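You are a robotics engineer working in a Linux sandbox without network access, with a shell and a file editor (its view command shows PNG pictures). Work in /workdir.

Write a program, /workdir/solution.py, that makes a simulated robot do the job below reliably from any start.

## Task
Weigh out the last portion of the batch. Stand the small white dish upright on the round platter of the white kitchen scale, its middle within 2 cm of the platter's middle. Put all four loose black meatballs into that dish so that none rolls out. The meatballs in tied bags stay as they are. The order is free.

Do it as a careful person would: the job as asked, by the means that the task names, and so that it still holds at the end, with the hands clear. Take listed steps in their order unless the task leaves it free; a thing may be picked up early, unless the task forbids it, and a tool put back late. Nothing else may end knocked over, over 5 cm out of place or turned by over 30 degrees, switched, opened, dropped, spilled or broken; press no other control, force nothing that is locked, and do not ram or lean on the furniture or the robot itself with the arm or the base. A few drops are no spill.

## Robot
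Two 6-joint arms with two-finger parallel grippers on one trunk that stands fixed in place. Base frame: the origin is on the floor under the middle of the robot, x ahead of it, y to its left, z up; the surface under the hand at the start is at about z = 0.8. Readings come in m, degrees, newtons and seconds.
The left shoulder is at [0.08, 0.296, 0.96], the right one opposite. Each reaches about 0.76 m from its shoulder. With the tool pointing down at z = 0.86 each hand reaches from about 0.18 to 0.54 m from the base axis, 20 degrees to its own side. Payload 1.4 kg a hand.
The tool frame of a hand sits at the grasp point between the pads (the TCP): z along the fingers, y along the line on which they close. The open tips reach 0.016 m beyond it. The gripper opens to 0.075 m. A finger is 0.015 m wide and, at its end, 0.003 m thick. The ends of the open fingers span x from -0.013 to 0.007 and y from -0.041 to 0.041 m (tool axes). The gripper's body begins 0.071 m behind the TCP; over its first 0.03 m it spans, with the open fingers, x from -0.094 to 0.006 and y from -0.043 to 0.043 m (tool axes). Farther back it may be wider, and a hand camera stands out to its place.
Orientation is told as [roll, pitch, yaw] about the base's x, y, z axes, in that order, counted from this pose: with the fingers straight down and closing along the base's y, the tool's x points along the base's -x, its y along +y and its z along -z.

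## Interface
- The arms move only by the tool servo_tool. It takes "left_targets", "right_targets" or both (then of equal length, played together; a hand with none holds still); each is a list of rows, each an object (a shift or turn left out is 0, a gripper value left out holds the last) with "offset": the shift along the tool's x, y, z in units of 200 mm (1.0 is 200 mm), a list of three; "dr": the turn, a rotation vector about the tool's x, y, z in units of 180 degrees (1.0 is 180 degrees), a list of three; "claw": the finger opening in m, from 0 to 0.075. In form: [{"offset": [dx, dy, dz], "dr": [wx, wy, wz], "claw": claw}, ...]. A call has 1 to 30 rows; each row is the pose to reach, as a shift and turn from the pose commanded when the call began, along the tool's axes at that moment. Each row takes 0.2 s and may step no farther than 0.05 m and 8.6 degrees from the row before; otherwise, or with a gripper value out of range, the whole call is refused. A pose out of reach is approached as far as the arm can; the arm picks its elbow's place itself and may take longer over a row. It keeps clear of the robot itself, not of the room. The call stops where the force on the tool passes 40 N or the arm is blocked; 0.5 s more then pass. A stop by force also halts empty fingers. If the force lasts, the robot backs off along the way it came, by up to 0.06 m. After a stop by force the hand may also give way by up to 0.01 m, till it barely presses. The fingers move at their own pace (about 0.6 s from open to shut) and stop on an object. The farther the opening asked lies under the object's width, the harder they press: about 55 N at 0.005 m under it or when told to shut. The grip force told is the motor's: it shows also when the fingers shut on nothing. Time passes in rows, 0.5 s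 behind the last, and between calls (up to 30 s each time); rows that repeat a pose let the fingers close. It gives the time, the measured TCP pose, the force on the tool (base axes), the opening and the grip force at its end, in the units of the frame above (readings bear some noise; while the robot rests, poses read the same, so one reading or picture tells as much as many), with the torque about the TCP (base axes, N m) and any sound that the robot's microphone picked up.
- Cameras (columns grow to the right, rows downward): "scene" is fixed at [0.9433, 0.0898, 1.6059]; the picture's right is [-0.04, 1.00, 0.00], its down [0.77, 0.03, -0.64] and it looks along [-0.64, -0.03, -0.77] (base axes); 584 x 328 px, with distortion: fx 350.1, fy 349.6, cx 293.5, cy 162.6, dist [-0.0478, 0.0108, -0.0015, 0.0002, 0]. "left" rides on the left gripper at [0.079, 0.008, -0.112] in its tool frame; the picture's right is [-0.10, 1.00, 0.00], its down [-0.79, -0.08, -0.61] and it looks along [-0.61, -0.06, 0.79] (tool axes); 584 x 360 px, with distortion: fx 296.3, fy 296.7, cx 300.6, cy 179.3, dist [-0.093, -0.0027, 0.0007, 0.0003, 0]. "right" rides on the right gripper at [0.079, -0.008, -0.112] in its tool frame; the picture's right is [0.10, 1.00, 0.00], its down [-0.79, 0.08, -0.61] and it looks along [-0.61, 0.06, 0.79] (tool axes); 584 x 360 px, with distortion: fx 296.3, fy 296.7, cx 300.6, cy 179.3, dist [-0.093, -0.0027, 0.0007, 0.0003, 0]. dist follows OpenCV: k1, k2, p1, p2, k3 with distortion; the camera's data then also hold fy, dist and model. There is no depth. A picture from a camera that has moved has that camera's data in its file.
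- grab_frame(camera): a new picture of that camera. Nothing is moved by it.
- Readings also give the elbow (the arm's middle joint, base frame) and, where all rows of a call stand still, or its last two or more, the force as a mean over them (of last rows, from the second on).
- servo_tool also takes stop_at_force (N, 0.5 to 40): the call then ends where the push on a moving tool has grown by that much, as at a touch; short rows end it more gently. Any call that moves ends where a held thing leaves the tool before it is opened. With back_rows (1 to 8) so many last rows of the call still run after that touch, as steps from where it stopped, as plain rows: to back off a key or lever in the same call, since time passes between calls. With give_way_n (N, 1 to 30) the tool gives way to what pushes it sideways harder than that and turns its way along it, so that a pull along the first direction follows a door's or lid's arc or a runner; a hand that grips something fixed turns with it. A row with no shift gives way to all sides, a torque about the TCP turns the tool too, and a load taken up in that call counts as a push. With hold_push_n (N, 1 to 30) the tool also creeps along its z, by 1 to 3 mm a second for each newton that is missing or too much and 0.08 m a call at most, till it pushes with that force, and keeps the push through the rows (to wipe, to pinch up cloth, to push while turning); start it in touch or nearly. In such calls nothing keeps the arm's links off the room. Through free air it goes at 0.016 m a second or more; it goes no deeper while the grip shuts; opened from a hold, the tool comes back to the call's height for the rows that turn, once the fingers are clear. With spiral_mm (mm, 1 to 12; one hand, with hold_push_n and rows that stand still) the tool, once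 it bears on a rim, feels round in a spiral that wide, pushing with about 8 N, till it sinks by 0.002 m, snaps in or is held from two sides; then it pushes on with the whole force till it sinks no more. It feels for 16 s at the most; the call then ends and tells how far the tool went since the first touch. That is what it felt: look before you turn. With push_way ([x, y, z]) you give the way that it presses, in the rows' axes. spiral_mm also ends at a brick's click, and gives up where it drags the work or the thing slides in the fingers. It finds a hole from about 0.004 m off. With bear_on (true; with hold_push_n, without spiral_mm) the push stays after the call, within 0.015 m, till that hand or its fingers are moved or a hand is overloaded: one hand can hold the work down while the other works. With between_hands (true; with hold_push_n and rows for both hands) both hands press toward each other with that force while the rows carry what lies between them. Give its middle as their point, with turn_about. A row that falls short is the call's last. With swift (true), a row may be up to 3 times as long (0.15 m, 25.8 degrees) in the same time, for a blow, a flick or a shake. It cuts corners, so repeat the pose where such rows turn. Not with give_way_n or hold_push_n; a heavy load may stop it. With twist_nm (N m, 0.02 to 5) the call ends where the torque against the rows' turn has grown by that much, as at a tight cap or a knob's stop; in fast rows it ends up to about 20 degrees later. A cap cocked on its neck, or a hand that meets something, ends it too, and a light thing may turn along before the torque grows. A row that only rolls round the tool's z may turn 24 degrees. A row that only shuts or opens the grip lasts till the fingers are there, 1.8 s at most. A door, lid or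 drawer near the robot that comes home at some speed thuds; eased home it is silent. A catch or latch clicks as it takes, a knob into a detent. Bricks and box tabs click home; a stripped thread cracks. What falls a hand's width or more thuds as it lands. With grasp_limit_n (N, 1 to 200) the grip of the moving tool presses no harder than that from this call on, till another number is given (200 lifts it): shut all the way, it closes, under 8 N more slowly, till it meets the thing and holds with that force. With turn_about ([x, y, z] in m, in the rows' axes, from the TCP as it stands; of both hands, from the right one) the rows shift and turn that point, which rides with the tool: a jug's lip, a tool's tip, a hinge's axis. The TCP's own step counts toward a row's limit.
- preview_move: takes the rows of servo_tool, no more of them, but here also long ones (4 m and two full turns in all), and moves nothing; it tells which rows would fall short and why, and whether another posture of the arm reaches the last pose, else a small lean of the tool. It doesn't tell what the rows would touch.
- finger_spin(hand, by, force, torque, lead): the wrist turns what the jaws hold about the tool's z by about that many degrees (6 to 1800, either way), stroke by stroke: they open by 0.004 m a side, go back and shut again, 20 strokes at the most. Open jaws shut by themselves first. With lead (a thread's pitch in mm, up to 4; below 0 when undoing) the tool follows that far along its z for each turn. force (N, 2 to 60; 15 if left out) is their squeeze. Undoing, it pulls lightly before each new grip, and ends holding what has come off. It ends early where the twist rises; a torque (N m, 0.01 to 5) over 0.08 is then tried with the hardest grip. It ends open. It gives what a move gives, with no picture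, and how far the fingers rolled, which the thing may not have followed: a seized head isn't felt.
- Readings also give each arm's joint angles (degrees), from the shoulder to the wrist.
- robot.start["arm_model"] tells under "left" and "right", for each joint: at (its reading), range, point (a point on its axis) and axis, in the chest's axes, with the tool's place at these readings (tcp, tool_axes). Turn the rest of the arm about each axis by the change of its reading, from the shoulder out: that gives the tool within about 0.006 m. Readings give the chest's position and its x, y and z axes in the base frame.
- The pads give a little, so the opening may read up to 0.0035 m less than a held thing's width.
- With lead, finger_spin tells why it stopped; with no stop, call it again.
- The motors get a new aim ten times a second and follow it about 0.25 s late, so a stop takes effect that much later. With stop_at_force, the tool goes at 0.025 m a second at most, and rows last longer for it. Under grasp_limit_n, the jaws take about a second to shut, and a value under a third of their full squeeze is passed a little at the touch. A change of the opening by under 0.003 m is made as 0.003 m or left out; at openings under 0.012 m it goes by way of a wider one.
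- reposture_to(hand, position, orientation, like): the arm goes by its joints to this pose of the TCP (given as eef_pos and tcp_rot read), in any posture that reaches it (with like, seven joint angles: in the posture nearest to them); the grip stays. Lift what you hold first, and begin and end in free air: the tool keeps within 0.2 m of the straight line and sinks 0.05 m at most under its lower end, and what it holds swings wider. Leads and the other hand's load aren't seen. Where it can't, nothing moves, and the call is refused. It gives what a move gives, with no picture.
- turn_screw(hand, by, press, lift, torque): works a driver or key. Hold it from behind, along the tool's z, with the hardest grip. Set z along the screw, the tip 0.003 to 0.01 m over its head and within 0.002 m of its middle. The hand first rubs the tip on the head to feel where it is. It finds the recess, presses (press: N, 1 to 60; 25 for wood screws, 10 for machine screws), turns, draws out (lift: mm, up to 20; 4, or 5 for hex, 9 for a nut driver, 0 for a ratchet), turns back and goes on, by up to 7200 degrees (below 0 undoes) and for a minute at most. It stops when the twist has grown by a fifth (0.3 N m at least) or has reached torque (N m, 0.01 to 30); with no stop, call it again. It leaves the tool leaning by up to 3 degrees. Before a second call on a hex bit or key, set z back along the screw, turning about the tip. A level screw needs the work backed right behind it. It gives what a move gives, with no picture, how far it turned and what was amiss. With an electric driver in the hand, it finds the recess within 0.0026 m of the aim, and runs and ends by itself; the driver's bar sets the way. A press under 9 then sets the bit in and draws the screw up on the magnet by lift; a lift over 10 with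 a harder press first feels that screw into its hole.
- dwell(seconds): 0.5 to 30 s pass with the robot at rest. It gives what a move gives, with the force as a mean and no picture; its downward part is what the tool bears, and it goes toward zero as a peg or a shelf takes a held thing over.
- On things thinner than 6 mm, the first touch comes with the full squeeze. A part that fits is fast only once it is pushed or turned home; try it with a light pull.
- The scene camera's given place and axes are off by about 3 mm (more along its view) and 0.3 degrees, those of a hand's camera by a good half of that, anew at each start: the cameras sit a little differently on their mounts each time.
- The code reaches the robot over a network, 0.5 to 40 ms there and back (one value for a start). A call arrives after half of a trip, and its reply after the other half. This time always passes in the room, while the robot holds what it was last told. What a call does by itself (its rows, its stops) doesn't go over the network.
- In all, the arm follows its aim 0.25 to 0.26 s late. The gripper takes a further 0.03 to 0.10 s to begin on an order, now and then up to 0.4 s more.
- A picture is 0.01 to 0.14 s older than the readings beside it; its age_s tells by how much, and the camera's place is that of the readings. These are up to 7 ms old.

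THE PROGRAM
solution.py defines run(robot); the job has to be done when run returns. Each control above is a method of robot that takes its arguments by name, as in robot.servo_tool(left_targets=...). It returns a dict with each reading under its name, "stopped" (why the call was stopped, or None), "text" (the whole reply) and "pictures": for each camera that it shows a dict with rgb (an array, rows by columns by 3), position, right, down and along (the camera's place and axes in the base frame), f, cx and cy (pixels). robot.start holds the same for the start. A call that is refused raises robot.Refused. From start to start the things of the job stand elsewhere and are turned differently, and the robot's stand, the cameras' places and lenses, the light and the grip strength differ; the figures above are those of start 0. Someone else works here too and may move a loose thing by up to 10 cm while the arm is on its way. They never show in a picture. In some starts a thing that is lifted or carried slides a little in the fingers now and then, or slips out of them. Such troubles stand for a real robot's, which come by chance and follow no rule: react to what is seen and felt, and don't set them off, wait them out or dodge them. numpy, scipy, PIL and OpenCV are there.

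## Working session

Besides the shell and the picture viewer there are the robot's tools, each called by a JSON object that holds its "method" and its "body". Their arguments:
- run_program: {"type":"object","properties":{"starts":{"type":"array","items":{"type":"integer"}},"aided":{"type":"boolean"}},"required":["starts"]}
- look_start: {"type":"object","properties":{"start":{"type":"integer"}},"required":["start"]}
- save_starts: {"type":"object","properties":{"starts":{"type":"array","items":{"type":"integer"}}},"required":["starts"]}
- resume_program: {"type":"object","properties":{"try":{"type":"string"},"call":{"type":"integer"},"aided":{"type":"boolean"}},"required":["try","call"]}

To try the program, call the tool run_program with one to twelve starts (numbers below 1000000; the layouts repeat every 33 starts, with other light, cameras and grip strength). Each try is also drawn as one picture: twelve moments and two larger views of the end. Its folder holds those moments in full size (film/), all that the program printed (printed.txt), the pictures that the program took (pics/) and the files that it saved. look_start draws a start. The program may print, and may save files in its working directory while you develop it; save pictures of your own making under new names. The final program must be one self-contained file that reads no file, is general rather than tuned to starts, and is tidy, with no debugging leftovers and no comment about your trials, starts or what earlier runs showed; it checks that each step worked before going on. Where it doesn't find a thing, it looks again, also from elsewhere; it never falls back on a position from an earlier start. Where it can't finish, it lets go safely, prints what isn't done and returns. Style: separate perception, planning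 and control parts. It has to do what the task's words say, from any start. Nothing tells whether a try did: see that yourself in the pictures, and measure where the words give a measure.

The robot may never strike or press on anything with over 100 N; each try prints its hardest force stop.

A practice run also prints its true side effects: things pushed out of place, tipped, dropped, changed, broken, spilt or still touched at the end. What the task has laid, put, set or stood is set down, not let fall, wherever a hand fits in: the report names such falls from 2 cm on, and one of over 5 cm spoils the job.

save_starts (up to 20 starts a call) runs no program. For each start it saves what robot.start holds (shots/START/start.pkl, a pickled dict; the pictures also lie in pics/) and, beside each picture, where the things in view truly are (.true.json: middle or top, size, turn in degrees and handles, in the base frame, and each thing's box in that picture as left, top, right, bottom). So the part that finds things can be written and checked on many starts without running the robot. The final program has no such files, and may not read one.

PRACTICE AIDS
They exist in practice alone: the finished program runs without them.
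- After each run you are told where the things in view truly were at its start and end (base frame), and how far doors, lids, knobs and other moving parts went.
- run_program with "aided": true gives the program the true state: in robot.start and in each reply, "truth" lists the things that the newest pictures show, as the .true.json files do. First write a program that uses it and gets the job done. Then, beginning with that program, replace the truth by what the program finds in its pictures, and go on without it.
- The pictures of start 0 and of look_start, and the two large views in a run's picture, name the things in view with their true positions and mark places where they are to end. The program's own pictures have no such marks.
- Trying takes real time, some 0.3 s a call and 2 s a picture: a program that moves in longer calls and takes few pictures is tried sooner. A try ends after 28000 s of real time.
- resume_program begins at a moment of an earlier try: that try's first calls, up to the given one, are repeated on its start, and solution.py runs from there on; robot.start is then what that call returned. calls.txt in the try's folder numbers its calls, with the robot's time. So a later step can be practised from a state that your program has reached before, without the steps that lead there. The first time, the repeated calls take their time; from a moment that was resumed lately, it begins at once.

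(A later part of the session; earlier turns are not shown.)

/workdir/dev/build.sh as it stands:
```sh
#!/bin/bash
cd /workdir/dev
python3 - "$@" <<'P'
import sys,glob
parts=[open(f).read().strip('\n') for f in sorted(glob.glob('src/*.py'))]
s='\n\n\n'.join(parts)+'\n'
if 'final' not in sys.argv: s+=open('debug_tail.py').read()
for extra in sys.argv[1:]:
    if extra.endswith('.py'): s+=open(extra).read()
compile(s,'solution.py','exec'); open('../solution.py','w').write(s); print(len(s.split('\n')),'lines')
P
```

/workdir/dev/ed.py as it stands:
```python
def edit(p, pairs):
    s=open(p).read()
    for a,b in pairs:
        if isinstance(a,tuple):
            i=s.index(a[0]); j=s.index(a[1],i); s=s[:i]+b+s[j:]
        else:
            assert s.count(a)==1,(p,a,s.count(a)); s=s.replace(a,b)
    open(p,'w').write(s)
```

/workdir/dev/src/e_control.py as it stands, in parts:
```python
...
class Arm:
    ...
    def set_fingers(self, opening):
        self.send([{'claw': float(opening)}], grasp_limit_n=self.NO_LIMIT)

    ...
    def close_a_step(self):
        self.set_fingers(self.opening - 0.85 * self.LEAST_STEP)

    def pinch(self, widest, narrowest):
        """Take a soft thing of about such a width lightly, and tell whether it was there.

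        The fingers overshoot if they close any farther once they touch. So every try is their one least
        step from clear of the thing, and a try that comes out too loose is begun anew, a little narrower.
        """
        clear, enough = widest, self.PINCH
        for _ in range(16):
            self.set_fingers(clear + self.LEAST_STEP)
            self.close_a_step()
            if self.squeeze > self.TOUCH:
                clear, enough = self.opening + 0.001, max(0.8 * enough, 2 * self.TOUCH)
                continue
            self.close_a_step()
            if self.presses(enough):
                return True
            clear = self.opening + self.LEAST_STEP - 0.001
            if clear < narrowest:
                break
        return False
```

```bash
cd /workdir/dev; cat x_grip.py x_grip2.py; cat t_grip7.py; ls ../runs | sed 's/_start.*//' | sort | uniq -c | sed -n 45,62p; ls ../runs/053_start*/ | head -20
```

```text
def _grips(self):
    robot, out, rnd = self.arm.robot, [], np.random.default_rng(1)
    def rd(r): return r['left_opening'] * 1e3, r['left_grip_force'], bool(r['stopped']), r['time']
    def go(c, **k): return rd(robot.servo_tool(left_targets=[{'claw': c / 1e3}], **k))
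    widths = []
    for k in range(22):
        o, f, s, t = go(36 + 2 * rnd.random(), grasp_limit_n=200); tries = []
        step = round(o - 28.5 + (k > 0) * (k % 2))
        for n in range(8):
            aim = o - step
            o, f, s, t1 = go(aim + 0.4); tries.append((aim, o, f, s, t1 - t))
            if f >= 2.0 or o < 18: break
            o, _, s, t = go(o + 4); step = 6
        r = rd(robot.dwell(seconds=1.5)); out.append((tries, r))
        widths.append(r[0] + 1.45 * max((r[1] + f) / 2, 0.3) ** 0.65)
        if len(widths) > 2 and max(widths[-2:]) < np.median(widths[:3]) - 3: break
    self.arm.start_afresh(); self.arm.set_fingers(0.036)
    return out
def _test(self):
    self.park_other_arm(); self.survey(); res = []
    balls = list(self.loose)
    for i, b in enumerate(balls):
        try:
            self.loose = [x for x in balls if x is not b]
            self.estimate.place('ball', standing(*b))
            self.reach_for('ball', lambda: self.planner().take_ball(self.estimate['ball'][:3]))
            res.append(_grips(self))
            self.rise(0.06); self.survey()
        except Setback as e: print(e); self.attempt(self.withdraw)
    _pk.dump(res, open('grips.pkl', 'wb'))
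Job.run = _test
_N, _BALLS = 30, 4
def _grips(self, seed):
    robot, out, rnd = self.arm.robot, [], np.random.default_rng(seed)
    def rd(r): return r['left_opening'] * 1e3, r['left_grip_force'], bool(r['stopped']), r['time']
    def go(c, **k): return rd(robot.servo_tool(left_targets=[{'claw': c / 1e3}], **k))
    def nudge(o): return go(o - 2.55)
    def give(f): return 1.45 * max(f, 0.0) ** 0.65
    def trial(start, w):
        a = go(start + 3, grasp_limit_n=200); b = go(a[0] - 2.1); c = nudge(b[0])
        out.append((w, start, a, b, c)); return c[:2]
    clear, widths, o, low = 30.0, [], 0, 0
    while len(out) < _N and clear > 19:
        if not widths:
            o, f = trial(clear, 0); clear = min(o + 1.3, clear - 1)
            if f > 0.9: widths = [o + give(f)]
            continue
        w = np.median(widths[-5:])
        o, f = trial(max(w + rnd.uniform(-0.3, 1.1), o + 0.6), w)
        if f > 0.5: widths.append(o + give(f)); low = 0
        else: low += 1
        if low > 1: widths, low, clear = [], 0, o + 1.8
    self.arm.start_afresh(); go(36)
    return out
def _test(self):
    self.park_other_arm(); self.survey(); res = []
    balls = list(self.loose)
    for i, b in enumerate(balls[:_BALLS]):
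        try:
            self.loose = [x for x in balls if x is not b]
            self.estimate.place('ball', standing(*b))
            self.reach_for('ball', lambda: self.planner().take_ball(self.estimate['ball'][:3]))
            res.append(_grips(self, int(b[0] * 1e6)))
            self.rise(0.06); self.survey()
        except Setback as e: print(e); self.attempt(self.withdraw)
    _pk.dump(res, open('grips.pkl', 'wb'))
Job.run = _test
import glob,pickle,sys,numpy as np
for f in sorted(glob.glob(f'/workdir/runs/{sys.argv[1]}*/grips.pkl')):
    for g in pickle.load(open(f,'rb')):
        print(f.split('/')[-2][9:],' '.join('%.1f>%.1f/%.1f%s(%.1f)'%(b[0],b[0]-c[0]+c[1]/5.3,c[1],'!'*c[2],c[3]-b[3]) for w,st,a,b,c in g[:int(sys.argv[2])]))
      1 047
      1 048
      6 049
      1 050
      4 051
      3 052
      5 053
      4 054
      1 055
      1 056
      8 057
      1 058
      1 059
      1 060
      1 061
      1 062
      1 063
      1 064
../runs/053_start14/:
calls.txt
dbg.txt
film
film.png
grips.pkl
pics
pics.pkl
printed.txt
solution.py

../runs/053_start16/:
calls.txt
dbg.txt
film
film.png
grips.pkl
pics
pics.pkl
printed.txt
```

```bash
cd /workdir/runs; for r in 052 053 054 055 056; do d=$(ls -d ${r}_* | head -1); echo "== $d"; sed -n '/^def _grips/,/^def _test/p' $d/solution.py | grep -n "nudge\|trial(start\|a = go" ; done; cd ../dev; python3 t_grip7.py 053 14 | head -8; echo; python3 t_grip7.py 055 14 | head -4; echo; python3 t_grip7.py 056 14 | head -4
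```

```text
== 052_start16
== 053_start14
6:    def trial(start, limit):
7:        a = go(start + 3, grasp_limit_n=limit); b = go(a[0] - 2); c = go(b[0] - 2); d = rd(robot.dwell(seconds=0.6))
== 054_start14
6:    def trial(start, w):
7:        a = go(start + 3, grasp_limit_n=200); b = go(a[0] - 2.1); c = go(b[0] - 2.1)
== 055_start23
5:    def nudge(o): return rd(robot.servo_tool(left_targets=[{'claw': (o - 2.1) / 1e3, 'dr': [0, 0, 0.4 / 180]}, {'claw': (o - 1.25) / 1e3}]))
7:    def trial(start, w):
8:        a = go(start + 3, grasp_limit_n=200); b = go(a[0] - 2.1); c = nudge(b[0])
== 056_start23
5:    def nudge(o): return go(o - 2.55)
7:    def trial(start, w):
8:        a = go(start + 3, grasp_limit_n=200); b = go(a[0] - 2.1); c = nudge(b[0])

23 30.0>3.0/0.2(0.9) 28.0>3.0/0.1(1.0) 26.0>3.0/1.1(1.0) 25.2>1.3/0.3(1.4) 26.0>3.0/0.0(1.0) 24.8>3.0/0.1(0.9) 22.8>2.9/0.7(0.9) 21.2>0.8/0.0(1.2) 20.6>0.2/0.1(1.1) 18.8>3.0/1.3(0.9)
23 30.0>3.0/0.1(0.9) 28.0>2.9/0.3(0.9) 26.0>1.4/0.0(1.5) 25.6>3.0/0.1(1.4) 23.6>3.0/0.8(1.0) 21.8>0.6/0.1(1.2) 21.2>1.5/0.6(0.9) 20.0>4.2/6.4(0.9)
23 30.0>2.9/0.5(0.9) 28.4>0.6/0.0(1.3) 27.8>2.8/13.9(1.5) 36.2>3.0/0.1(0.9) 36.0>2.8/0.1(1.0) 35.2>0.0/0.1(1.5) 35.2>0.0/0.0(1.5) 32.0>3.0/0.8(1.0) 30.0>3.0/1.0(0.9) 29.2>1.6/0.0(1.4) 29.6>3.0/0.0(1.0) 28.6>0.2/0.0(1.4) 28.4>3.0/0.1(1.0) 26.4>3.0/0.9(1.0)
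23 29.6>3.0/0.1(1.0) 27.6>2.9/0.6(0.9) 25.8>2.8/1.0(0.9) 26.0>3.0/1.2(1.0) 25.4>1.6/0.0(1.4) 24.8>2.9/0.7(1.0) 25.0>3.1/0.3(0.9) 25.2>0.0/0.1(1.5) 27.2>0.0/0.1(1.5) 27.2>0.0/0.1(1.5) 24.2>3.1/0.3(0.9) 22.4>0.9/0.3(1.6) 21.6>2.1/1.7(2.0) 22.8>3.1/1.4(0.9)

23 30.0>3.0/0.0(0.7) 28.0>2.8/0.1(1.3) 26.0>3.0/1.1!(1.0) 24.4>4.1/3.6!(0.9) 24.0>2.8/0.1(1.5) 25.2>3.2/0.1(1.2) 24.0>2.8/0.1(0.8) 22.0>3.0/0.9(0.7) 20.2>3.8/3.0!(1.0)
23 30.0>3.0/0.1(1.3) 28.0>2.9/0.3(0.7) 26.0>3.8/2.0(1.2) 25.6>4.1/2.5(0.8) 26.0>2.8/1.2!(0.9) 25.4>4.1/2.7(1.1) 26.0>3.7/1.7(1.2) 25.6>4.1/2.6(1.0) 24.4>4.0/4.1(0.9) 25.2>4.2/3.1(0.9) 25.8>4.0/1.9(0.8) 25.2>3.9/2.9(0.9) 25.8>3.8/2.1!(0.9) 25.4>3.9/2.5(0.9)
23 29.8>3.0/1.2!(1.4) 29.0>3.9/2.6(0.9) 29.6>3.0/1.3(1.3) 28.8>4.1/2.4(0.7) 28.4>4.1/2.9(0.9) 28.8>3.8/2.1(1.0) 28.4>4.1/2.4!(0.8) 29.0>3.4/1.9(1.2) 29.2>4.0/2.0(1.0) 27.6>3.8/3.1(1.0) 28.4>4.2/3.2(0.9) 28.0>3.9/2.6!(0.9) 28.8>4.1/2.6(0.9) 28.2>4.0/3.0!(0.9)
23 29.6>3.2/0.0(0.7) 27.6>3.1/0.3(1.3) 25.6>4.1/2.6!(0.9) 25.2>4.1/2.7!(0.9) 24.8>4.0/3.0(0.9) 24.4>4.9/4.7!(0.8) 25.6>4.1/2.7(0.9) 24.0>3.9/3.6!(0.9) 24.8>3.7/2.7!(0.9) 25.6>4.1/2.4(0.7) 25.0>3.8/2.2!(0.9) 24.6>4.0/3.4!(0.9) 25.2>2.6/5.3!(0.7) 25.2>3.9/2.4!(0.9)Traceback (most recent call last):
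  File "/workdir/dev/t_grip7.py", line 4, in <module>
    print(f.split('/')[-2][9:],' '.join('%.1f>%.1f/%.1f%s(%.1f)'%(b[0],b[0]-c[0]+c[1]/5.3,c[1],'!'*c[2],c[3]-b[3]) for w,st,a,b,c in g[:int(sys.argv[2])]))
                               ~~~~~~~~^^^^^^^^^^^^^^^^^^^^^^^^^^^^^^^^^^^^^^^^^^^^^^^^^^^^^^^^^^^^^^^^^^^^^^^^^^^^^^^^^^^^^^^^^^^^^^^^^^^^^^^^^^^^^^^^^^^
  File "/workdir/dev/t_grip7.py", line 4, in <genexpr>
    print(f.split('/')[-2][9:],' '.join('%.1f>%.1f/%.1f%s(%.1f)'%(b[0],b[0]-c[0]+c[1]/5.3,c[1],'!'*c[2],c[3]-b[3]) for w,st,a,b,c in g[:int(sys.argv[2])]))
                                                                                                                       ^^^^^^^^^^
ValueError: too many values to unpack (expected 5)
```

```bash
cd /workdir/dev; ls -d ../runs/05[34]_*; python3 t_grip7.py 054 16 | head -16; sed -n '/^def _grips/,/^def _test/p' ../runs/054_start14/solution.py
```

```text
../runs/053_start14
../runs/053_start16
../runs/053_start17
../runs/053_start23
../runs/053_start5
../runs/054_start14
../runs/054_start17
../runs/054_start23
../runs/054_start5
14 31.0>3.0/0.4(1.3) 30.0>3.1/1.0(1.2) 28.3>2.9/1.8(0.7) 28.6>3.0/1.6(0.8) 28.1>3.3/2.2(0.9) 28.3>2.9/1.7(0.8) 28.8>3.2/1.6(0.9) 28.1>3.1/2.1(1.0) 28.6>3.0/1.5(1.0) 28.8>2.9/1.4(1.3) 28.3>3.3/2.0(1.0) 27.6>3.0/1.9(0.9) 28.3>3.2/1.4(0.8) 28.6>2.9/1.3(0.9) 28.8>2.8/1.1(1.3) 27.1>2.9/2.8!(0.9)
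14 31.0>2.9/0.0(0.8) 30.0>3.1/0.1(1.3) 29.0>3.1/0.0(1.2) 28.1>2.9/0.1(0.7) 27.1>3.0/0.4(1.3) 26.2>2.9/1.3(1.2) 25.4>2.8/1.3(0.8) 25.7>3.1/2.0(1.3) 25.9>2.9/1.6(1.2) 26.2>2.9/1.1(0.8) 25.4>2.9/1.5(1.0) 25.0>3.3/2.3!(0.8) 25.2>3.0/2.3!(0.9) 26.6>3.0/1.3(1.2) 24.7>3.0/2.0!(0.9) 25.2>2.9/1.8!(0.9)
14 31.0>3.2/0.0(0.7) 30.0>3.1/0.0(0.7) 28.8>2.9/0.0(1.3) 28.1>3.0/0.5(1.2) 27.1>3.1/1.1(0.8) 25.2>2.9/2.4!(0.9) 25.7>3.0/1.8(0.8) 25.9>2.9/1.6(1.3) 25.4>3.0/2.2(0.7) 25.9>3.3/2.1(1.0) 25.2>3.0/1.9(0.7) 25.7>3.2/1.6(0.9) 25.0>3.0/1.8!(0.9) 25.4>3.0/1.9(0.9) 25.0>3.1/2.3(0.7) 25.4>3.0/2.3(1.0)
14 30.7>3.1/0.0(0.7) 29.5>2.9/0.0(0.7) 28.6>2.9/0.0(0.8) 27.6>3.1/0.8(1.2) 26.6>3.0/1.2(0.8) 25.9>3.2/1.4(1.2) 25.2>2.9/1.8!(0.8) 25.4>2.7/0.7(1.0) 24.7>3.0/2.3!(0.9) 26.2>2.9/1.0(1.2) 24.5>3.1/2.3(0.8) 25.0>3.1/1.9!(0.8) 25.4>2.9/1.8!(1.0) 24.7>3.0/2.1!(0.9) 25.2>2.9/1.6!(0.8) 24.7>3.0/2.3!(1.0)
17 31.0>3.0/0.0(1.2) 30.0>3.0/0.2(1.2) 29.0>3.0/0.1(0.7) 28.0>3.0/0.3(1.2) 27.1>3.0/0.4(0.7) 26.2>3.0/1.3(0.8) 25.4>3.1/1.4(1.3) 24.7>3.0/2.0!(0.9) 25.1>3.0/1.6!(0.9) 24.5>3.0/2.1!(0.8) 24.9>2.9/0.9!(0.8) 24.3>2.8/1.7!(0.9) 25.8>3.0/1.1(1.2) 25.0>2.9/1.3!(0.9) 24.4>3.1/2.7!(0.9) 24.9>2.9/1.3!(1.0)
17 31.0>3.1/0.8(1.2) 30.1>3.1/1.0(0.7) 28.3>3.0/2.2(1.1) 28.7>2.9/1.0(0.7) 29.1>3.1/1.7(1.0) 28.4>3.0/1.7!(0.9) 27.8>3.0/2.0(0.7) 28.3>3.0/2.1!(1.2) 27.8>3.1/2.4(1.0) 29.2>3.0/1.1(0.9) 28.5>3.1/1.9(0.9) 27.9>3.0/2.3(0.7) 28.3>2.8/1.2(0.9) 28.7>3.1/1.9(0.9) 29.1>3.0/1.2(1.0) 28.4>3.1/2.0(0.9)
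17 31.0>3.0/0.1(1.2) 30.0>3.0/0.1(0.7) 29.0>3.0/0.1(0.7) 28.0>2.9/0.1(1.2) 27.1>3.0/0.5(0.7) 26.2>3.0/0.8(1.3) 25.5>3.1/2.0!(0.9) 25.8>3.0/1.3(0.7) 25.1>3.0/1.7!(0.8) 24.5>2.8/1.8!(0.9) 25.0>2.8/1.3!(1.0) 25.4>3.0/1.6!(0.9) 24.8>2.9/1.6(0.9) 24.3>3.0/2.1!(0.9) 24.8>2.9/1.8!(0.9) 25.2>3.0/1.8!(0.9)
23 31.0>3.0/0.2(1.2) 30.0>3.0/0.0(0.8) 29.0>3.0/0.0(0.7) 28.0>3.1/0.6(1.2) 27.2>3.1/0.7(0.8) 26.0>2.9/0.6(1.2) 25.4>3.1/1.5(1.0) 24.6>4.0/3.3(0.9) 24.4>3.1/2.4!(1.0) 24.8>1.6/0.0(1.2) 24.0>2.9/0.3(1.3) 23.2>3.0/1.2(1.3) 22.4>3.0/1.3(1.3) 22.4>2.9/1.5(0.8) 22.8>3.2/0.8(1.2) 21.8>2.8/1.1(1.3)
23 31.0>3.0/0.1(0.7) 30.0>3.0/0.1(1.3) 29.0>3.0/0.1(1.3) 28.0>2.9/0.4(1.2) 27.2>3.1/0.7(1.3) 26.4>3.0/0.9(1.2) 25.6>3.2/2.2!(0.9) 25.8>3.8/1.9(0.9) 25.4>3.0/2.2(0.9) 25.8>2.9/1.8!(0.9) 25.2>2.9/1.7(0.9) 25.6>4.1/2.5(1.0) 25.2>2.9/1.4!(0.9) 25.6>3.9/2.7(1.0) 25.2>4.0/3.1(0.9) 25.8>2.0/0.1(1.5)
23 31.0>3.2/0.8(1.2) 30.0>3.0/1.2(1.3) 29.2>2.2/1.2(1.2) 28.4>3.1/1.7(0.9) 29.6>3.0/0.8(0.8) 27.8>1.8/0.0(1.4) 29.0>3.0/0.1(1.3) 27.8>2.8/0.0(1.2) 26.8>3.0/0.1(1.2) 25.6>2.9/0.7(1.3) 24.8>3.0/0.9(1.2) 24.0>3.1/1.4(1.3) 24.2>2.8/0.8(0.7) 23.4>2.4/0.0(1.4) 24.0>3.0/0.1(0.8) 22.8>3.0/0.1(1.2)
23 30.8>3.0/0.1(0.7) 29.8>3.0/0.2(1.2) 28.8>3.0/0.2(0.8) 27.8>3.1/0.3(1.2) 26.8>2.9/0.7(1.3) 26.0>3.0/1.3(0.7) 24.4>1.8/0.1(1.4) 25.6>3.0/0.0(1.3) 24.6>3.0/0.0(1.2) 23.6>3.1/0.5(1.3) 22.6>3.0/1.1(0.7) 21.8>2.8/1.1(1.2) 21.2>3.3/2.5(0.8) 22.4>3.0/1.1(1.2) 20.6>3.8/3.1!(0.8) 21.4>3.0/1.2!(0.9)
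5 31.0>3.0/0.2(0.7) 30.0>3.0/0.0(1.2) 29.0>3.0/0.0(0.7) 28.0>3.1/0.9(0.7) 27.1>3.0/0.5(1.3) 26.3>3.0/1.5(1.3) 25.7>3.1/2.1(0.9) 26.0>2.9/1.7(1.2) 25.4>2.9/1.8(0.9) 25.8>3.0/2.0(0.7) 25.2>3.0/2.6!(0.9) 26.6>2.9/1.2(1.3) 25.9>3.0/2.0(0.8) 26.3>3.1/1.5(1.2) 25.6>3.1/2.7!(0.9) 26.0>3.0/1.4(0.7)
5 31.0>3.0/1.0(0.7) 30.2>2.9/1.3(0.7) 29.5>3.0/2.1(0.9) 29.9>2.8/1.7(1.0) 30.4>3.1/1.4(1.2) 29.6>3.0/2.1!(1.3) 29.2>3.1/2.1(0.9) 29.6>3.1/1.9!(0.8) 30.0>3.0/2.1!(0.8) 29.4>3.0/2.3!(0.9) 29.8>3.0/1.9(0.9) 29.3>3.0/1.7(0.9) 28.8>3.0/2.6!(0.9) 29.4>3.0/1.9(0.7) 28.9>3.0/2.4!(0.9) 29.4>3.0/2.2!(0.9)
5 31.0>3.0/0.0(1.2) 30.0>3.0/0.1(1.2) 29.0>3.0/0.2(0.7) 28.0>3.1/1.0(1.2) 27.1>3.1/1.3(0.7) 26.3>2.7/1.3(1.3) 25.7>2.9/2.3(1.0) 27.2>3.1/1.6(1.3) 26.4>2.9/1.5(0.8) 26.6>2.9/1.2(1.2) 26.9>3.0/1.3(0.7) 26.2>3.0/1.5(0.7) 26.5>3.0/1.7(1.2) 26.8>3.0/1.0(1.2) 26.0>2.9/1.8(1.3) 26.4>2.9/1.4(1.3)
5 31.0>3.0/0.0(0.7) 30.0>3.0/0.0(1.2) 29.0>3.0/0.1(1.3) 28.0>3.0/0.3(1.3) 27.1>3.1/1.1(1.3) 26.2>2.9/1.2(1.3) 25.4>3.7/2.3(0.9) 26.2>3.0/1.3(0.7) 24.5>3.0/3.0!(1.3) 25.1>3.0/2.6!(0.8) 25.6>3.0/1.8(0.7) 25.0>2.8/2.0!(0.8) 25.4>2.8/1.8!(0.8) 25.0>3.1/2.4!(0.9) 25.4>2.9/1.9!(0.9) 25.0>3.0/2.1(0.9)
def _grips(self, seed):
    robot, out, rnd = self.arm.robot, [], np.random.default_rng(seed)
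    def rd(r): return r['left_opening'] * 1e3, r['left_grip_force'], bool(r['stopped']), r['time']
    def go(c, **k): return rd(robot.servo_tool(left_targets=[{'claw': c / 1e3}], **k))
    def give(f): return 1.45 * max(f, 0.0) ** 0.65
    def trial(start, w):
        a = go(start + 3, grasp_limit_n=200); b = go(a[0] - 2.1); c = go(b[0] - 2.1)
        out.append((w, start, a, b, c)); return c[:2]
    clear, widths, o, low = 31.0, [], 0, 0
    while len(out) < 130 and clear > 19:
        if not widths:
            o, f = trial(clear, 0); clear = o + 1.8
            if f > 0.9: widths = [o + give(f)]
            continue
        w = np.median(widths[-5:])
        o, f = trial(max(w + rnd.uniform(-0.3, 1.1), o + 0.6), w)
        if f > 0.5: widths.append(o + give(f)); low = 0
        else: low += 1
        if low > 1: widths, low, clear = [], 0, o + 1.8
    self.arm.start_afresh(); go(36)
    return out
def _test(self):
```

```bash
cd /workdir/dev; cp -r src src_bak_101; python3 - <<'P'
from ed import edit
edit('src/e_control.py', [("self.set_fingers(self.opening - 0.85 * self.LEAST_STEP)", "self.set_fingers(self.opening - 0.7 * self.LEAST_STEP)"),
("clear = self.opening + self.LEAST_STEP - 0.001", "clear = min(clear, self.opening + self.LEAST_STEP - 0.001)")])
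P
./build.sh; cat t_end4.py; cat ../runs/101_start27/printed.txt | tail -5
```

```text
1531 lines
import glob,pickle,sys,numpy as np
FL={'010_7','010_25','057_32','090_29','090_31','080_32','081_32'}
ids={(.029,.026):1,(.029,.023):2,(.028,.024):3,(.027,.025):4}
for pat in sys.argv[1:]:
  for d in sorted(glob.glob(f'/workdir/runs/{pat}*')):
    n=d.split('/')[-1].replace('start','')
    try: st,P=pickle.load(open(d+'/pics.pkl','rb'))
    except Exception: continue
    T=[p['truth'] for p in P if p['camera']=='scene' and len(p['truth'].get('black meatball',[]))==4 and 'dip dish' in p['truth']]
    out=[]
    for t in T:
        c=np.array(t['dip dish'][0]['centre'])
        s=''.join((str(ids[tuple(b['size'][:2])]) if np.hypot(*(np.array(b['centre'])-c)[:2])<.04 else ' abcd'[ids[tuple(b['size'][:2])]]) for b in t['black meatball'])
        if not out or s!=out[-1]: out.append(s)
    print('*' if n in FL else ' ','%-7s'%n,' '.join(out))
hook lets go at [512.  58. 892.] share 0.41 after 1
Setback: hook.
Not done: only 3 of the 4 meatballs are seen in the dish.
```

{"method": "run_program", "body": {"starts": [23,22,5,14,17,16,27,3], "aided": true}}

```text
start 23: the program ran to its end; ended at 335 s after 267 calls; force stops 0; side effects: none; picture: runs/102_start23/film.png
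truly, at the start (base frame, m): dip dish middle [0.334, 0.161, 0.815], turned 60.0 degrees; scale platter middle [0.465, -0.08, 0.834], turned -90.0 degrees; black meatball middle [0.546, 0.17, 0.814], turned -14.0 degrees; black meatball middle [0.575, 0.115, 0.814], turned -173.0 degrees; black meatball middle [0.539, 0.229, 0.814], turned 145.0 degrees; black meatball middle [0.588, 0.226, 0.815], turned -56.0 degrees; light key middle [0.349, -0.136, 0.828], slid to -0.0 (shut 0.0, open 0.001); tare key middle [0.349, -0.114, 0.828], slid to -0.0 (shut 0.0, open 0.001); power key middle [0.349, -0.092, 0.828], slid to -0.0 (shut 0.0, open 0.001); kitchen scale middle [0.43, -0.08, 0.816], turned -90.0 degrees; tied meatball bag middle [0.662, -0.267, 0.839], turned -90.0 degrees; zip bag of flour middle [0.543, -0.53, 0.828], turned -76.0 degrees; zip bag of flour middle [0.551, -0.536, 0.82], turned -83.0 degrees; zip bag of flour middle [0.559, -0.542, 0.812], turned -93.0 degrees; pack of plastic bags middle [0.669, -0.413, 0.811], turned -92.0 degrees; zip bag of flour middle [0.567, -0.546, 0.804], turned -86.0 degrees
truly, at the end (base frame, m): dip dish middle [0.465, -0.082, 0.853], turned 116.0 degrees; scale platter middle [0.465, -0.08, 0.834], turned -90.0 degrees; black meatball middle [0.48, -0.094, 0.859], turned -52.0 degrees; black meatball middle [0.474, -0.066, 0.857], turned -116.0 degrees; black meatball middle [0.449, -0.072, 0.858], turned 129.0 degrees; black meatball middle [0.456, -0.096, 0.859], turned -170.0 degrees; power key middle [0.349, -0.092, 0.828], slid to -0.0 (shut 0.0, open 0.001); light key middle [0.349, -0.136, 0.828], slid to -0.0 (shut 0.0, open 0.001); kitchen scale middle [0.43, -0.08, 0.816], turned -90.0 degrees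; tare key middle [0.349, -0.114, 0.828], slid to -0.0 (shut 0.0, open 0.001); zip bag of flour middle [0.543, -0.53, 0.828], turned -76.0 degrees; zip bag of flour middle [0.551, -0.536, 0.82], turned -83.0 degrees; steel tray middle [0.659, 0.18, 0.824], turned -93.0 degrees; zip bag of flour middle [0.559, -0.542, 0.812], turned -93.0 degrees; zip bag of flour middle [0.567, -0.546, 0.804], turned -86.0 degrees; pack of plastic bags middle [0.669, -0.413, 0.811], turned -92.0 degrees
truly, parts that move: light key slides from 0 (shut) to 1 (open) mm: -0 at the start, -0 to -0 on the way, -0 at the end; tare key slides from 0 (shut) to 1 (open) mm: -0 at the start, -0 to -0 on the way, -0 at the end; power key slides from 0 (shut) to 1 (open) mm: -0 at the start, -0 to -0 on the way, -0 at the end
Setback: stopped in row 9 (left hand): the held thing left the tool; the commanded pose is now the measured one.
Done: the dish stands on the platter with all the meatballs.

start 22: the program ran to its end; ended at 280 s after 221 calls; force stops 0; side effects: none; picture: runs/102_start22/film.png
truly, at the start (base frame, m): dip dish middle [0.351, 0.189, 0.815], turned 18.0 degrees; scale platter middle [0.465, -0.08, 0.834], turned -90.0 degrees; black meatball middle [0.546, 0.17, 0.814], turned -14.0 degrees; black meatball middle [0.575, 0.115, 0.814], turned -173.0 degrees; black meatball middle [0.539, 0.229, 0.814], turned 145.0 degrees; black meatball middle [0.588, 0.226, 0.815], turned -56.0 degrees; light key middle [0.349, -0.136, 0.828], slid to -0.0 (shut 0.0, open 0.001); tare key middle [0.349, -0.114, 0.828], slid to -0.0 (shut 0.0, open 0.001); power key middle [0.349, -0.092, 0.828], slid to -0.0 (shut 0.0, open 0.001); kitchen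 scale middle [0.43, -0.08, 0.816], turned -90.0 degrees; tied meatball bag middle [0.662, -0.267, 0.839], turned -90.0 degrees; zip bag of flour middle [0.543, -0.53, 0.828], turned -76.0 degrees; zip bag of flour middle [0.551, -0.536, 0.82], turned -83.0 degrees; zip bag of flour middle [0.559, -0.542, 0.812], turned -93.0 degrees; pack of plastic bags middle [0.669, -0.413, 0.811], turned -92.0 degrees; zip bag of flour middle [0.567, -0.546, 0.804], turned -86.0 degrees
truly, at the end (base frame, m): dip dish middle [0.466, -0.085, 0.853], turned -67.0 degrees; scale platter middle [0.465, -0.08, 0.834], turned -90.0 degrees; black meatball middle [0.453, -0.09, 0.86], turned 29.0 degrees; black meatball middle [0.473, -0.105, 0.859], turned -153.0 degrees; black meatball middle [0.483, -0.081, 0.858], turned 112.0 degrees; black meatball middle [0.464, -0.064, 0.859], turned -125.0 degrees; power key middle [0.349, -0.092, 0.828], slid to -0.0 (shut 0.0, open 0.001); kitchen scale middle [0.43, -0.08, 0.816], turned -90.0 degrees; light key middle [0.349, -0.136, 0.828], slid to -0.0 (shut 0.0, open 0.001); tare key middle [0.349, -0.114, 0.828], slid to -0.0 (shut 0.0, open 0.001); zip bag of flour middle [0.543, -0.53, 0.828], turned -76.0 degrees; steel tray middle [0.659, 0.18, 0.824], turned -93.0 degrees; zip bag of flour middle [0.551, -0.536, 0.82], turned -83.0 degrees; zip bag of flour middle [0.559, -0.542, 0.812], turned -93.0 degrees; zip bag of flour middle [0.567, -0.546, 0.804], turned -86.0 degrees; pack of plastic bags middle [0.669, -0.413, 0.811], turned -92.0 degrees
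truly, parts that move: light key slides from 0 (shut) to 1 (open) mm: -0 at the start, -0 to -0 on the way, -0 at the end; tare key slides from 0 (shut) to 1 (open) mm: -0 at the start, -0 to -0 on the way, -0 at the end; power key slides from 0 (shut) to 1 (open) mm: -0 at the start, -0 to -0 on the way, -0 at the end
Done: the dish stands on the platter with all the meatballs.

start 5: the program ran to its end; ended at 285 s after 219 calls; force stops 0; side effects: none; picture: runs/102_start5/film.png
truly, at the start (base frame, m): dip dish middle [0.467, 0.264, 0.815], turned -18.0 degrees; scale platter middle [0.515, -0.03, 0.834], turned -90.0 degrees; black meatball middle [0.596, 0.22, 0.814], turned -14.0 degrees; black meatball middle [0.625, 0.165, 0.814], turned -173.0 degrees; black meatball middle [0.589, 0.279, 0.814], turned 145.0 degrees; black meatball middle [0.638, 0.276, 0.815], turned -56.0 degrees; light key middle [0.399, -0.086, 0.828], slid to -0.0 (shut 0.0, open 0.001); tare key middle [0.399, -0.064, 0.828], slid to -0.0 (shut 0.0, open 0.001); power key middle [0.399, -0.042, 0.828], slid to -0.0 (shut 0.0, open 0.001); zip bag of flour middle [0.593, -0.48, 0.828], turned -76.0 degrees; zip bag of flour middle [0.601, -0.486, 0.82], turned -83.0 degrees; zip bag of flour middle [0.609, -0.492, 0.812], turned -93.0 degrees; kitchen scale middle [0.48, -0.03, 0.816], turned -90.0 degrees; zip bag of flour middle [0.617, -0.496, 0.804], turned -86.0 degrees; tied meatball bag middle [0.712, -0.217, 0.839], turned -90.0 degrees; pack of plastic bags middle [0.719, -0.363, 0.811], turned -92.0 degrees
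truly, at the end (base frame, m): dip dish middle [0.514, -0.034, 0.853], turned -127.0 degrees; scale platter middle [0.515, -0.03, 0.834], turned -90.0 degrees; black meatball middle [0.512, -0.053, 0.859], turned -118.0 degrees; black meatball middle [0.536, -0.037, 0.859], turned -111.0 degrees; black meatball middle [0.496, -0.033, 0.859], turned 134.0 degrees; black meatball middle [0.516, -0.019, 0.858], turned -58.0 degrees; power key middle [0.399, -0.042, 0.828], slid to -0.0 (shut 0.0, open 0.001); tare key middle [0.399, -0.064, 0.828], slid to -0.0 (shut 0.0, open 0.001); kitchen scale middle [0.48, -0.03, 0.816], turned -90.0 degrees; light key middle [0.399, -0.086, 0.828], slid to -0.0 (shut 0.0, open 0.001); zip bag of flour middle [0.593, -0.48, 0.828], turned -76.0 degrees; zip bag of flour middle [0.601, -0.486, 0.82], turned -83.0 degrees; zip bag of flour middle [0.609, -0.492, 0.812], turned -93.0 degrees; steel tray middle [0.709, 0.23, 0.824], turned -93.0 degrees
truly, parts that move: light key slides from 0 (shut) to 1 (open) mm: -0 at the start, -0 to -0 on the way, -0 at the end; tare key slides from 0 (shut) to 1 (open) mm: -0 at the start, -0 to -0 on the way, -0 at the end; power key slides from 0 (shut) to 1 (open) mm: -0 at the start, -0 to -0 on the way, -0 at the end
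Done: the dish stands on the platter with all the meatballs.

start 14: the program ran to its end; ended at 315 s after 251 calls; force stops 0; side effects: none; picture: runs/102_start14/film.png
truly, at the start (base frame, m): dip dish middle [0.383, 0.105, 0.815], turned 90.0 degrees; scale platter middle [0.465, -0.03, 0.834], turned -90.0 degrees; black meatball middle [0.546, 0.22, 0.814], turned -14.0 degrees; black meatball middle [0.575, 0.165, 0.814], turned -173.0 degrees; black meatball middle [0.539, 0.279, 0.814], turned 145.0 degrees; black meatball middle [0.588, 0.276, 0.815], turned -56.0 degrees; light key middle [0.349, -0.086, 0.828], slid to -0.0 (shut 0.0, open 0.001); zip bag of flour middle [0.543, -0.48, 0.828], turned -76.0 degrees; tare key middle [0.349, -0.064, 0.828], slid to -0.0 (shut 0.0, open 0.001); zip bag of flour middle [0.551, -0.486, 0.82], turned -83.0 degrees; zip bag of flour middle [0.559, -0.492, 0.812], turned -93.0 degrees; power key middle [0.349, -0.042, 0.828], slid to -0.0 (shut 0.0, open 0.001); zip bag of flour middle [0.567, -0.496, 0.804], turned -86.0 degrees; kitchen scale middle [0.43, -0.03, 0.816], turned -90.0 degrees; tied meatball bag middle [0.662, -0.217, 0.839], turned -90.0 degrees; pack of plastic bags middle [0.669, -0.363, 0.811], turned -92.0 degrees
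truly, at the end (base frame, m): dip dish middle [0.469, -0.033, 0.853], turned 124.0 degrees; scale platter middle [0.464, -0.03, 0.834], turned -90.0 degrees; black meatball middle [0.459, -0.052, 0.859], turned -117.0 degrees; black meatball middle [0.487, -0.041, 0.859], turned -114.0 degrees; black meatball middle [0.479, -0.017, 0.859], turned 34.0 degrees; black meatball middle [0.449, -0.028, 0.859], turned -36.0 degrees; power key middle [0.349, -0.042, 0.828], slid to -0.0 (shut 0.0, open 0.001); kitchen scale middle [0.43, -0.03, 0.816], turned -90.0 degrees; tare key middle [0.349, -0.064, 0.828], slid to -0.0 (shut 0.0, open 0.001); light key middle [0.349, -0.086, 0.828], slid to -0.0 (shut 0.0, open 0.001); zip bag of flour middle [0.543, -0.48, 0.828], turned -76.0 degrees; zip bag of flour middle [0.551, -0.486, 0.82], turned -83.0 degrees; zip bag of flour middle [0.559, -0.492, 0.812], turned -93.0 degrees; steel tray middle [0.659, 0.23, 0.824], turned -93.0 degrees; pack of plastic bags middle [0.669, -0.363, 0.811], turned -92.0 degrees
truly, parts that move: light key slides from 0 (shut) to 1 (open) mm: -0 at the start, -0 to -0 on the way, -0 at the end; tare key slides from 0 (shut) to 1 (open) mm: -0 at the start, -0 to -0 on the way, -0 at the end; power key slides from 0 (shut) to 1 (open) mm: -0 at the start, -0 to -0 on the way, -0 at the end
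Done: the dish stands on the platter with all the meatballs.

start 17: the program ran to its end; ended at 348 s after 279 calls; force stops 0; side effects: none; picture: runs/102_start17/film.png
truly, at the start (base frame, m): dip dish middle [0.39, 0.253, 0.815], turned -49.0 degrees; scale platter middle [0.465, -0.08, 0.834], turned -90.0 degrees; black meatball middle [0.546, 0.17, 0.814], turned -14.0 degrees; black meatball middle [0.575, 0.115, 0.814], turned -173.0 degrees; black meatball middle [0.539, 0.229, 0.814], turned 145.0 degrees; black meatball middle [0.588, 0.226, 0.815], turned -56.0 degrees; light key middle [0.349, -0.136, 0.828], slid to -0.0 (shut 0.0, open 0.001); tare key middle [0.349, -0.114, 0.828], slid to -0.0 (shut 0.0, open 0.001); power key middle [0.349, -0.092, 0.828], slid to -0.0 (shut 0.0, open 0.001); kitchen scale middle [0.43, -0.08, 0.816], turned -90.0 degrees; tied meatball bag middle [0.662, -0.267, 0.839], turned -90.0 degrees; zip bag of flour middle [0.543, -0.53, 0.828], turned -76.0 degrees; zip bag of flour middle [0.551, -0.536, 0.82], turned -83.0 degrees; zip bag of flour middle [0.559, -0.542, 0.812], turned -93.0 degrees; pack of plastic bags middle [0.669, -0.413, 0.811], turned -92.0 degrees; zip bag of flour middle [0.567, -0.546, 0.804], turned -86.0 degrees
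truly, at the end (base frame, m): dip dish middle [0.467, -0.084, 0.853], turned -159.0 degrees; scale platter middle [0.465, -0.08, 0.834], turned -90.0 degrees; black meatball middle [0.451, -0.095, 0.859], turned 26.0 degrees; black meatball middle [0.483, -0.073, 0.857], turned -158.0 degrees; black meatball middle [0.458, -0.068, 0.86], turned 92.0 degrees; black meatball middle [0.475, -0.101, 0.859], turned -110.0 degrees; power key middle [0.349, -0.092, 0.828], slid to -0.0 (shut 0.0, open 0.001); kitchen scale middle [0.43, -0.08, 0.816], turned -90.0 degrees; light key middle [0.349, -0.136, 0.828], slid to -0.0 (shut 0.0, open 0.001); tare key middle [0.349, -0.114, 0.828], slid to -0.0 (shut 0.0, open 0.001); zip bag of flour middle [0.543, -0.53, 0.828], turned -76.0 degrees; zip bag of flour middle [0.551, -0.536, 0.82], turned -83.0 degrees; steel tray middle [0.659, 0.18, 0.824], turned -93.0 degrees; zip bag of flour middle [0.559, -0.542, 0.812], turned -93.0 degrees; zip bag of flour middle [0.567, -0.546, 0.804], turned -86.0 degrees; pack of plastic bags middle [0.669, -0.413, 0.811], turned -92.0 degrees
truly, parts that move: light key slides from 0 (shut) to 1 (open) mm: -0 at the start, -0 to -0 on the way, -0 at the end; tare key slides from 0 (shut) to 1 (open) mm: -0 at the start, -0 to -0 on the way, -0 at the end; power key slides from 0 (shut) to 1 (open) mm: -0 at the start, -0 to -0 on the way, -0 at the end
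Setback: stopped in row 5 (left hand): the held thing left the tool; the commanded pose is now the measured one.
Setback: something is in the way of the fingers at the ball.
Done: the dish stands on the platter with all the meatballs.

start 16: the program ran to its end; ended at 277 s after 214 calls; force stops 0; side effects: none; picture: runs/102_start16/film.png
truly, at the start (base frame, m): dip dish middle [0.426, 0.128, 0.815], turned -103.0 degrees; scale platter middle [0.465, -0.08, 0.834], turned -90.0 degrees; black meatball middle [0.546, 0.17, 0.814], turned -14.0 degrees; black meatball middle [0.575, 0.115, 0.814], turned -173.0 degrees; black meatball middle [0.539, 0.229, 0.814], turned 145.0 degrees; black meatball middle [0.588, 0.226, 0.815], turned -56.0 degrees; light key middle [0.349, -0.136, 0.828], slid to -0.0 (shut 0.0, open 0.001); tare key middle [0.349, -0.114, 0.828], slid to -0.0 (shut 0.0, open 0.001); power key middle [0.349, -0.092, 0.828], slid to -0.0 (shut 0.0, open 0.001); kitchen scale middle [0.43, -0.08, 0.816], turned -90.0 degrees; tied meatball bag middle [0.662, -0.267, 0.839], turned -90.0 degrees; zip bag of flour middle [0.543, -0.53, 0.828], turned -76.0 degrees; zip bag of flour middle [0.551, -0.536, 0.82], turned -83.0 degrees; zip bag of flour middle [0.559, -0.542, 0.812], turned -93.0 degrees; pack of plastic bags middle [0.669, -0.413, 0.811], turned -92.0 degrees; zip bag of flour middle [0.567, -0.546, 0.804], turned -86.0 degrees
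truly, at the end (base frame, m): dip dish middle [0.466, -0.082, 0.853], turned 167.0 degrees; scale platter middle [0.465, -0.08, 0.834], turned -90.0 degrees; black meatball middle [0.477, -0.095, 0.859], turned -41.0 degrees; black meatball middle [0.481, -0.069, 0.857], turned -170.0 degrees; black meatball middle [0.451, -0.096, 0.86], turned 12.0 degrees; black meatball middle [0.452, -0.07, 0.859], turned -62.0 degrees; light key middle [0.349, -0.136, 0.828], slid to -0.0 (shut 0.0, open 0.001); power key middle [0.349, -0.092, 0.828], slid to -0.0 (shut 0.0, open 0.001); kitchen scale middle [0.43, -0.08, 0.816], turned -90.0 degrees; tare key middle [0.349, -0.114, 0.828], slid to -0.0 (shut 0.0, open 0.001); zip bag of flour middle [0.543, -0.53, 0.828], turned -76.0 degrees; zip bag of flour middle [0.551, -0.536, 0.82], turned -83.0 degrees; steel tray middle [0.659, 0.18, 0.824], turned -93.0 degrees; zip bag of flour middle [0.559, -0.542, 0.812], turned -93.0 degrees; pack of plastic bags middle [0.669, -0.413, 0.811], turned -92.0 degrees; tied meatball bag middle [0.662, -0.267, 0.839], turned -90.0 degrees
truly, parts that move: light key slides from 0 (shut) to 1 (open) mm: -0 at the start, -0 to -0 on the way, -0 at the end; tare key slides from 0 (shut) to 1 (open) mm: -0 at the start, -0 to -0 on the way, -0 at the end; power key slides from 0 (shut) to 1 (open) mm: -0 at the start, -0 to -0 on the way, -0 at the end
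Done: the dish stands on the platter with all the meatballs.

start 27: the program ran to its end; ended at 274 s after 214 calls; force stops 0; side effects: none; picture: runs/102_start27/film.png
truly, at the start (base frame, m): dip dish middle [0.334, 0.098, 0.815], turned -27.0 degrees; scale platter middle [0.465, -0.08, 0.834], turned -90.0 degrees; black meatball middle [0.546, 0.17, 0.814], turned -14.0 degrees; black meatball middle [0.575, 0.115, 0.814], turned -173.0 degrees; black meatball middle [0.539, 0.229, 0.814], turned 145.0 degrees; black meatball middle [0.588, 0.226, 0.815], turned -56.0 degrees; power key middle [0.349, -0.092, 0.828], slid to -0.0 (shut 0.0, open 0.001); tare key middle [0.349, -0.114, 0.828], slid to -0.0 (shut 0.0, open 0.001); light key middle [0.349, -0.136, 0.828], slid to -0.0 (shut 0.0, open 0.001); kitchen scale middle [0.43, -0.08, 0.816], turned -90.0 degrees; steel tray middle [0.659, 0.18, 0.825], turned -93.0 degrees
truly, at the end (base frame, m): dip dish middle [0.465, -0.082, 0.853], turned 28.0 degrees; scale platter middle [0.465, -0.08, 0.834], turned -90.0 degrees; black meatball middle [0.455, -0.1, 0.86], turned 23.0 degrees; black meatball middle [0.481, -0.093, 0.86], turned -126.0 degrees; black meatball middle [0.479, -0.067, 0.859], turned 165.0 degrees; black meatball middle [0.451, -0.072, 0.86], turned -100.0 degrees; power key middle [0.349, -0.092, 0.828], slid to -0.0 (shut 0.0, open 0.001); kitchen scale middle [0.43, -0.08, 0.816], turned -90.0 degrees; light key middle [0.349, -0.136, 0.828], slid to -0.0 (shut 0.0, open 0.001); tare key middle [0.349, -0.114, 0.828], slid to -0.0 (shut 0.0, open 0.001); zip bag of flour middle [0.543, -0.53, 0.828], turned -76.0 degrees; zip bag of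 flour middle [0.551, -0.536, 0.82], turned -83.0 degrees; steel tray middle [0.659, 0.18, 0.824], turned -93.0 degrees; zip bag of flour middle [0.559, -0.542, 0.812], turned -93.0 degrees; zip bag of flour middle [0.567, -0.546, 0.804], turned -86.0 degrees; pack of plastic bags middle [0.669, -0.413, 0.811], turned -92.0 degrees
truly, parts that move: power key slides from 0 (shut) to 1 (open) mm: -0 at the start, -0 to -0 on the way, -0 at the end; tare key slides from 0 (shut) to 1 (open) mm: -0 at the start, -0 to -0 on the way, -0 at the end; light key slides from 0 (shut) to 1 (open) mm: -0 at the start, -0 to -0 on the way, -0 at the end
Done: the dish stands on the platter with all the meatballs.

start 3: the program ran to its end; ended at 294 s after 223 calls; force stops 0; side effects: none; picture: runs/102_start3/film.png
truly, at the start (base frame, m): dip dish middle [0.472, 0.191, 0.815], turned -115.0 degrees; scale platter middle [0.515, -0.08, 0.834], turned -90.0 degrees; black meatball middle [0.596, 0.17, 0.814], turned -14.0 degrees; black meatball middle [0.625, 0.115, 0.814], turned -173.0 degrees; black meatball middle [0.589, 0.229, 0.814], turned 145.0 degrees; black meatball middle [0.638, 0.226, 0.815], turned -56.0 degrees; power key middle [0.399, -0.092, 0.828], slid to -0.0 (shut 0.0, open 0.001); tare key middle [0.399, -0.114, 0.828], slid to -0.0 (shut 0.0, open 0.001); light key middle [0.399, -0.136, 0.828], slid to -0.0 (shut 0.0, open 0.001); kitchen scale middle [0.48, -0.08, 0.816], turned -90.0 degrees
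truly, at the end (base frame, m): dip dish middle [0.515, -0.082, 0.853], turned 122.0 degrees; scale platter middle [0.515, -0.08, 0.834], turned -90.0 degrees; black meatball middle [0.522, -0.1, 0.859], turned -99.0 degrees; black meatball middle [0.525, -0.072, 0.857], turned -127.0 degrees; black meatball middle [0.501, -0.066, 0.859], turned 88.0 degrees; black meatball middle [0.496, -0.092, 0.86], turned -36.0 degrees; power key middle [0.399, -0.092, 0.828], slid to -0.0 (shut 0.0, open 0.001); tare key middle [0.399, -0.114, 0.828], slid to -0.0 (shut 0.0, open 0.001); kitchen scale middle [0.48, -0.08, 0.816], turned -90.0 degrees; light key middle [0.399, -0.136, 0.828], slid to -0.0 (shut 0.0, open 0.001); zip bag of flour middle [0.593, -0.53, 0.828], turned -76.0 degrees; zip bag of flour middle [0.601, -0.536, 0.82], turned -83.0 degrees; steel tray middle [0.709, 0.18, 0.824], turned -93.0 degrees; zip bag of flour middle [0.609, -0.542, 0.812], turned -93.0 degrees; zip bag of flour middle [0.617, -0.546, 0.804], turned -86.0 degrees
truly, parts that move: power key slides from 0 (shut) to 1 (open) mm: -0 at the start, -0 to -0 on the way, -0 at the end; tare key slides from 0 (shut) to 1 (open) mm: -0 at the start, -0 to -0 on the way, -0 at the end; light key slides from 0 (shut) to 1 (open) mm: -0 at the start, -0 to -0 on the way, -0 at the end
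Setback: the dish is not where it was.
Done: the dish stands on the platter with all the meatballs.
```

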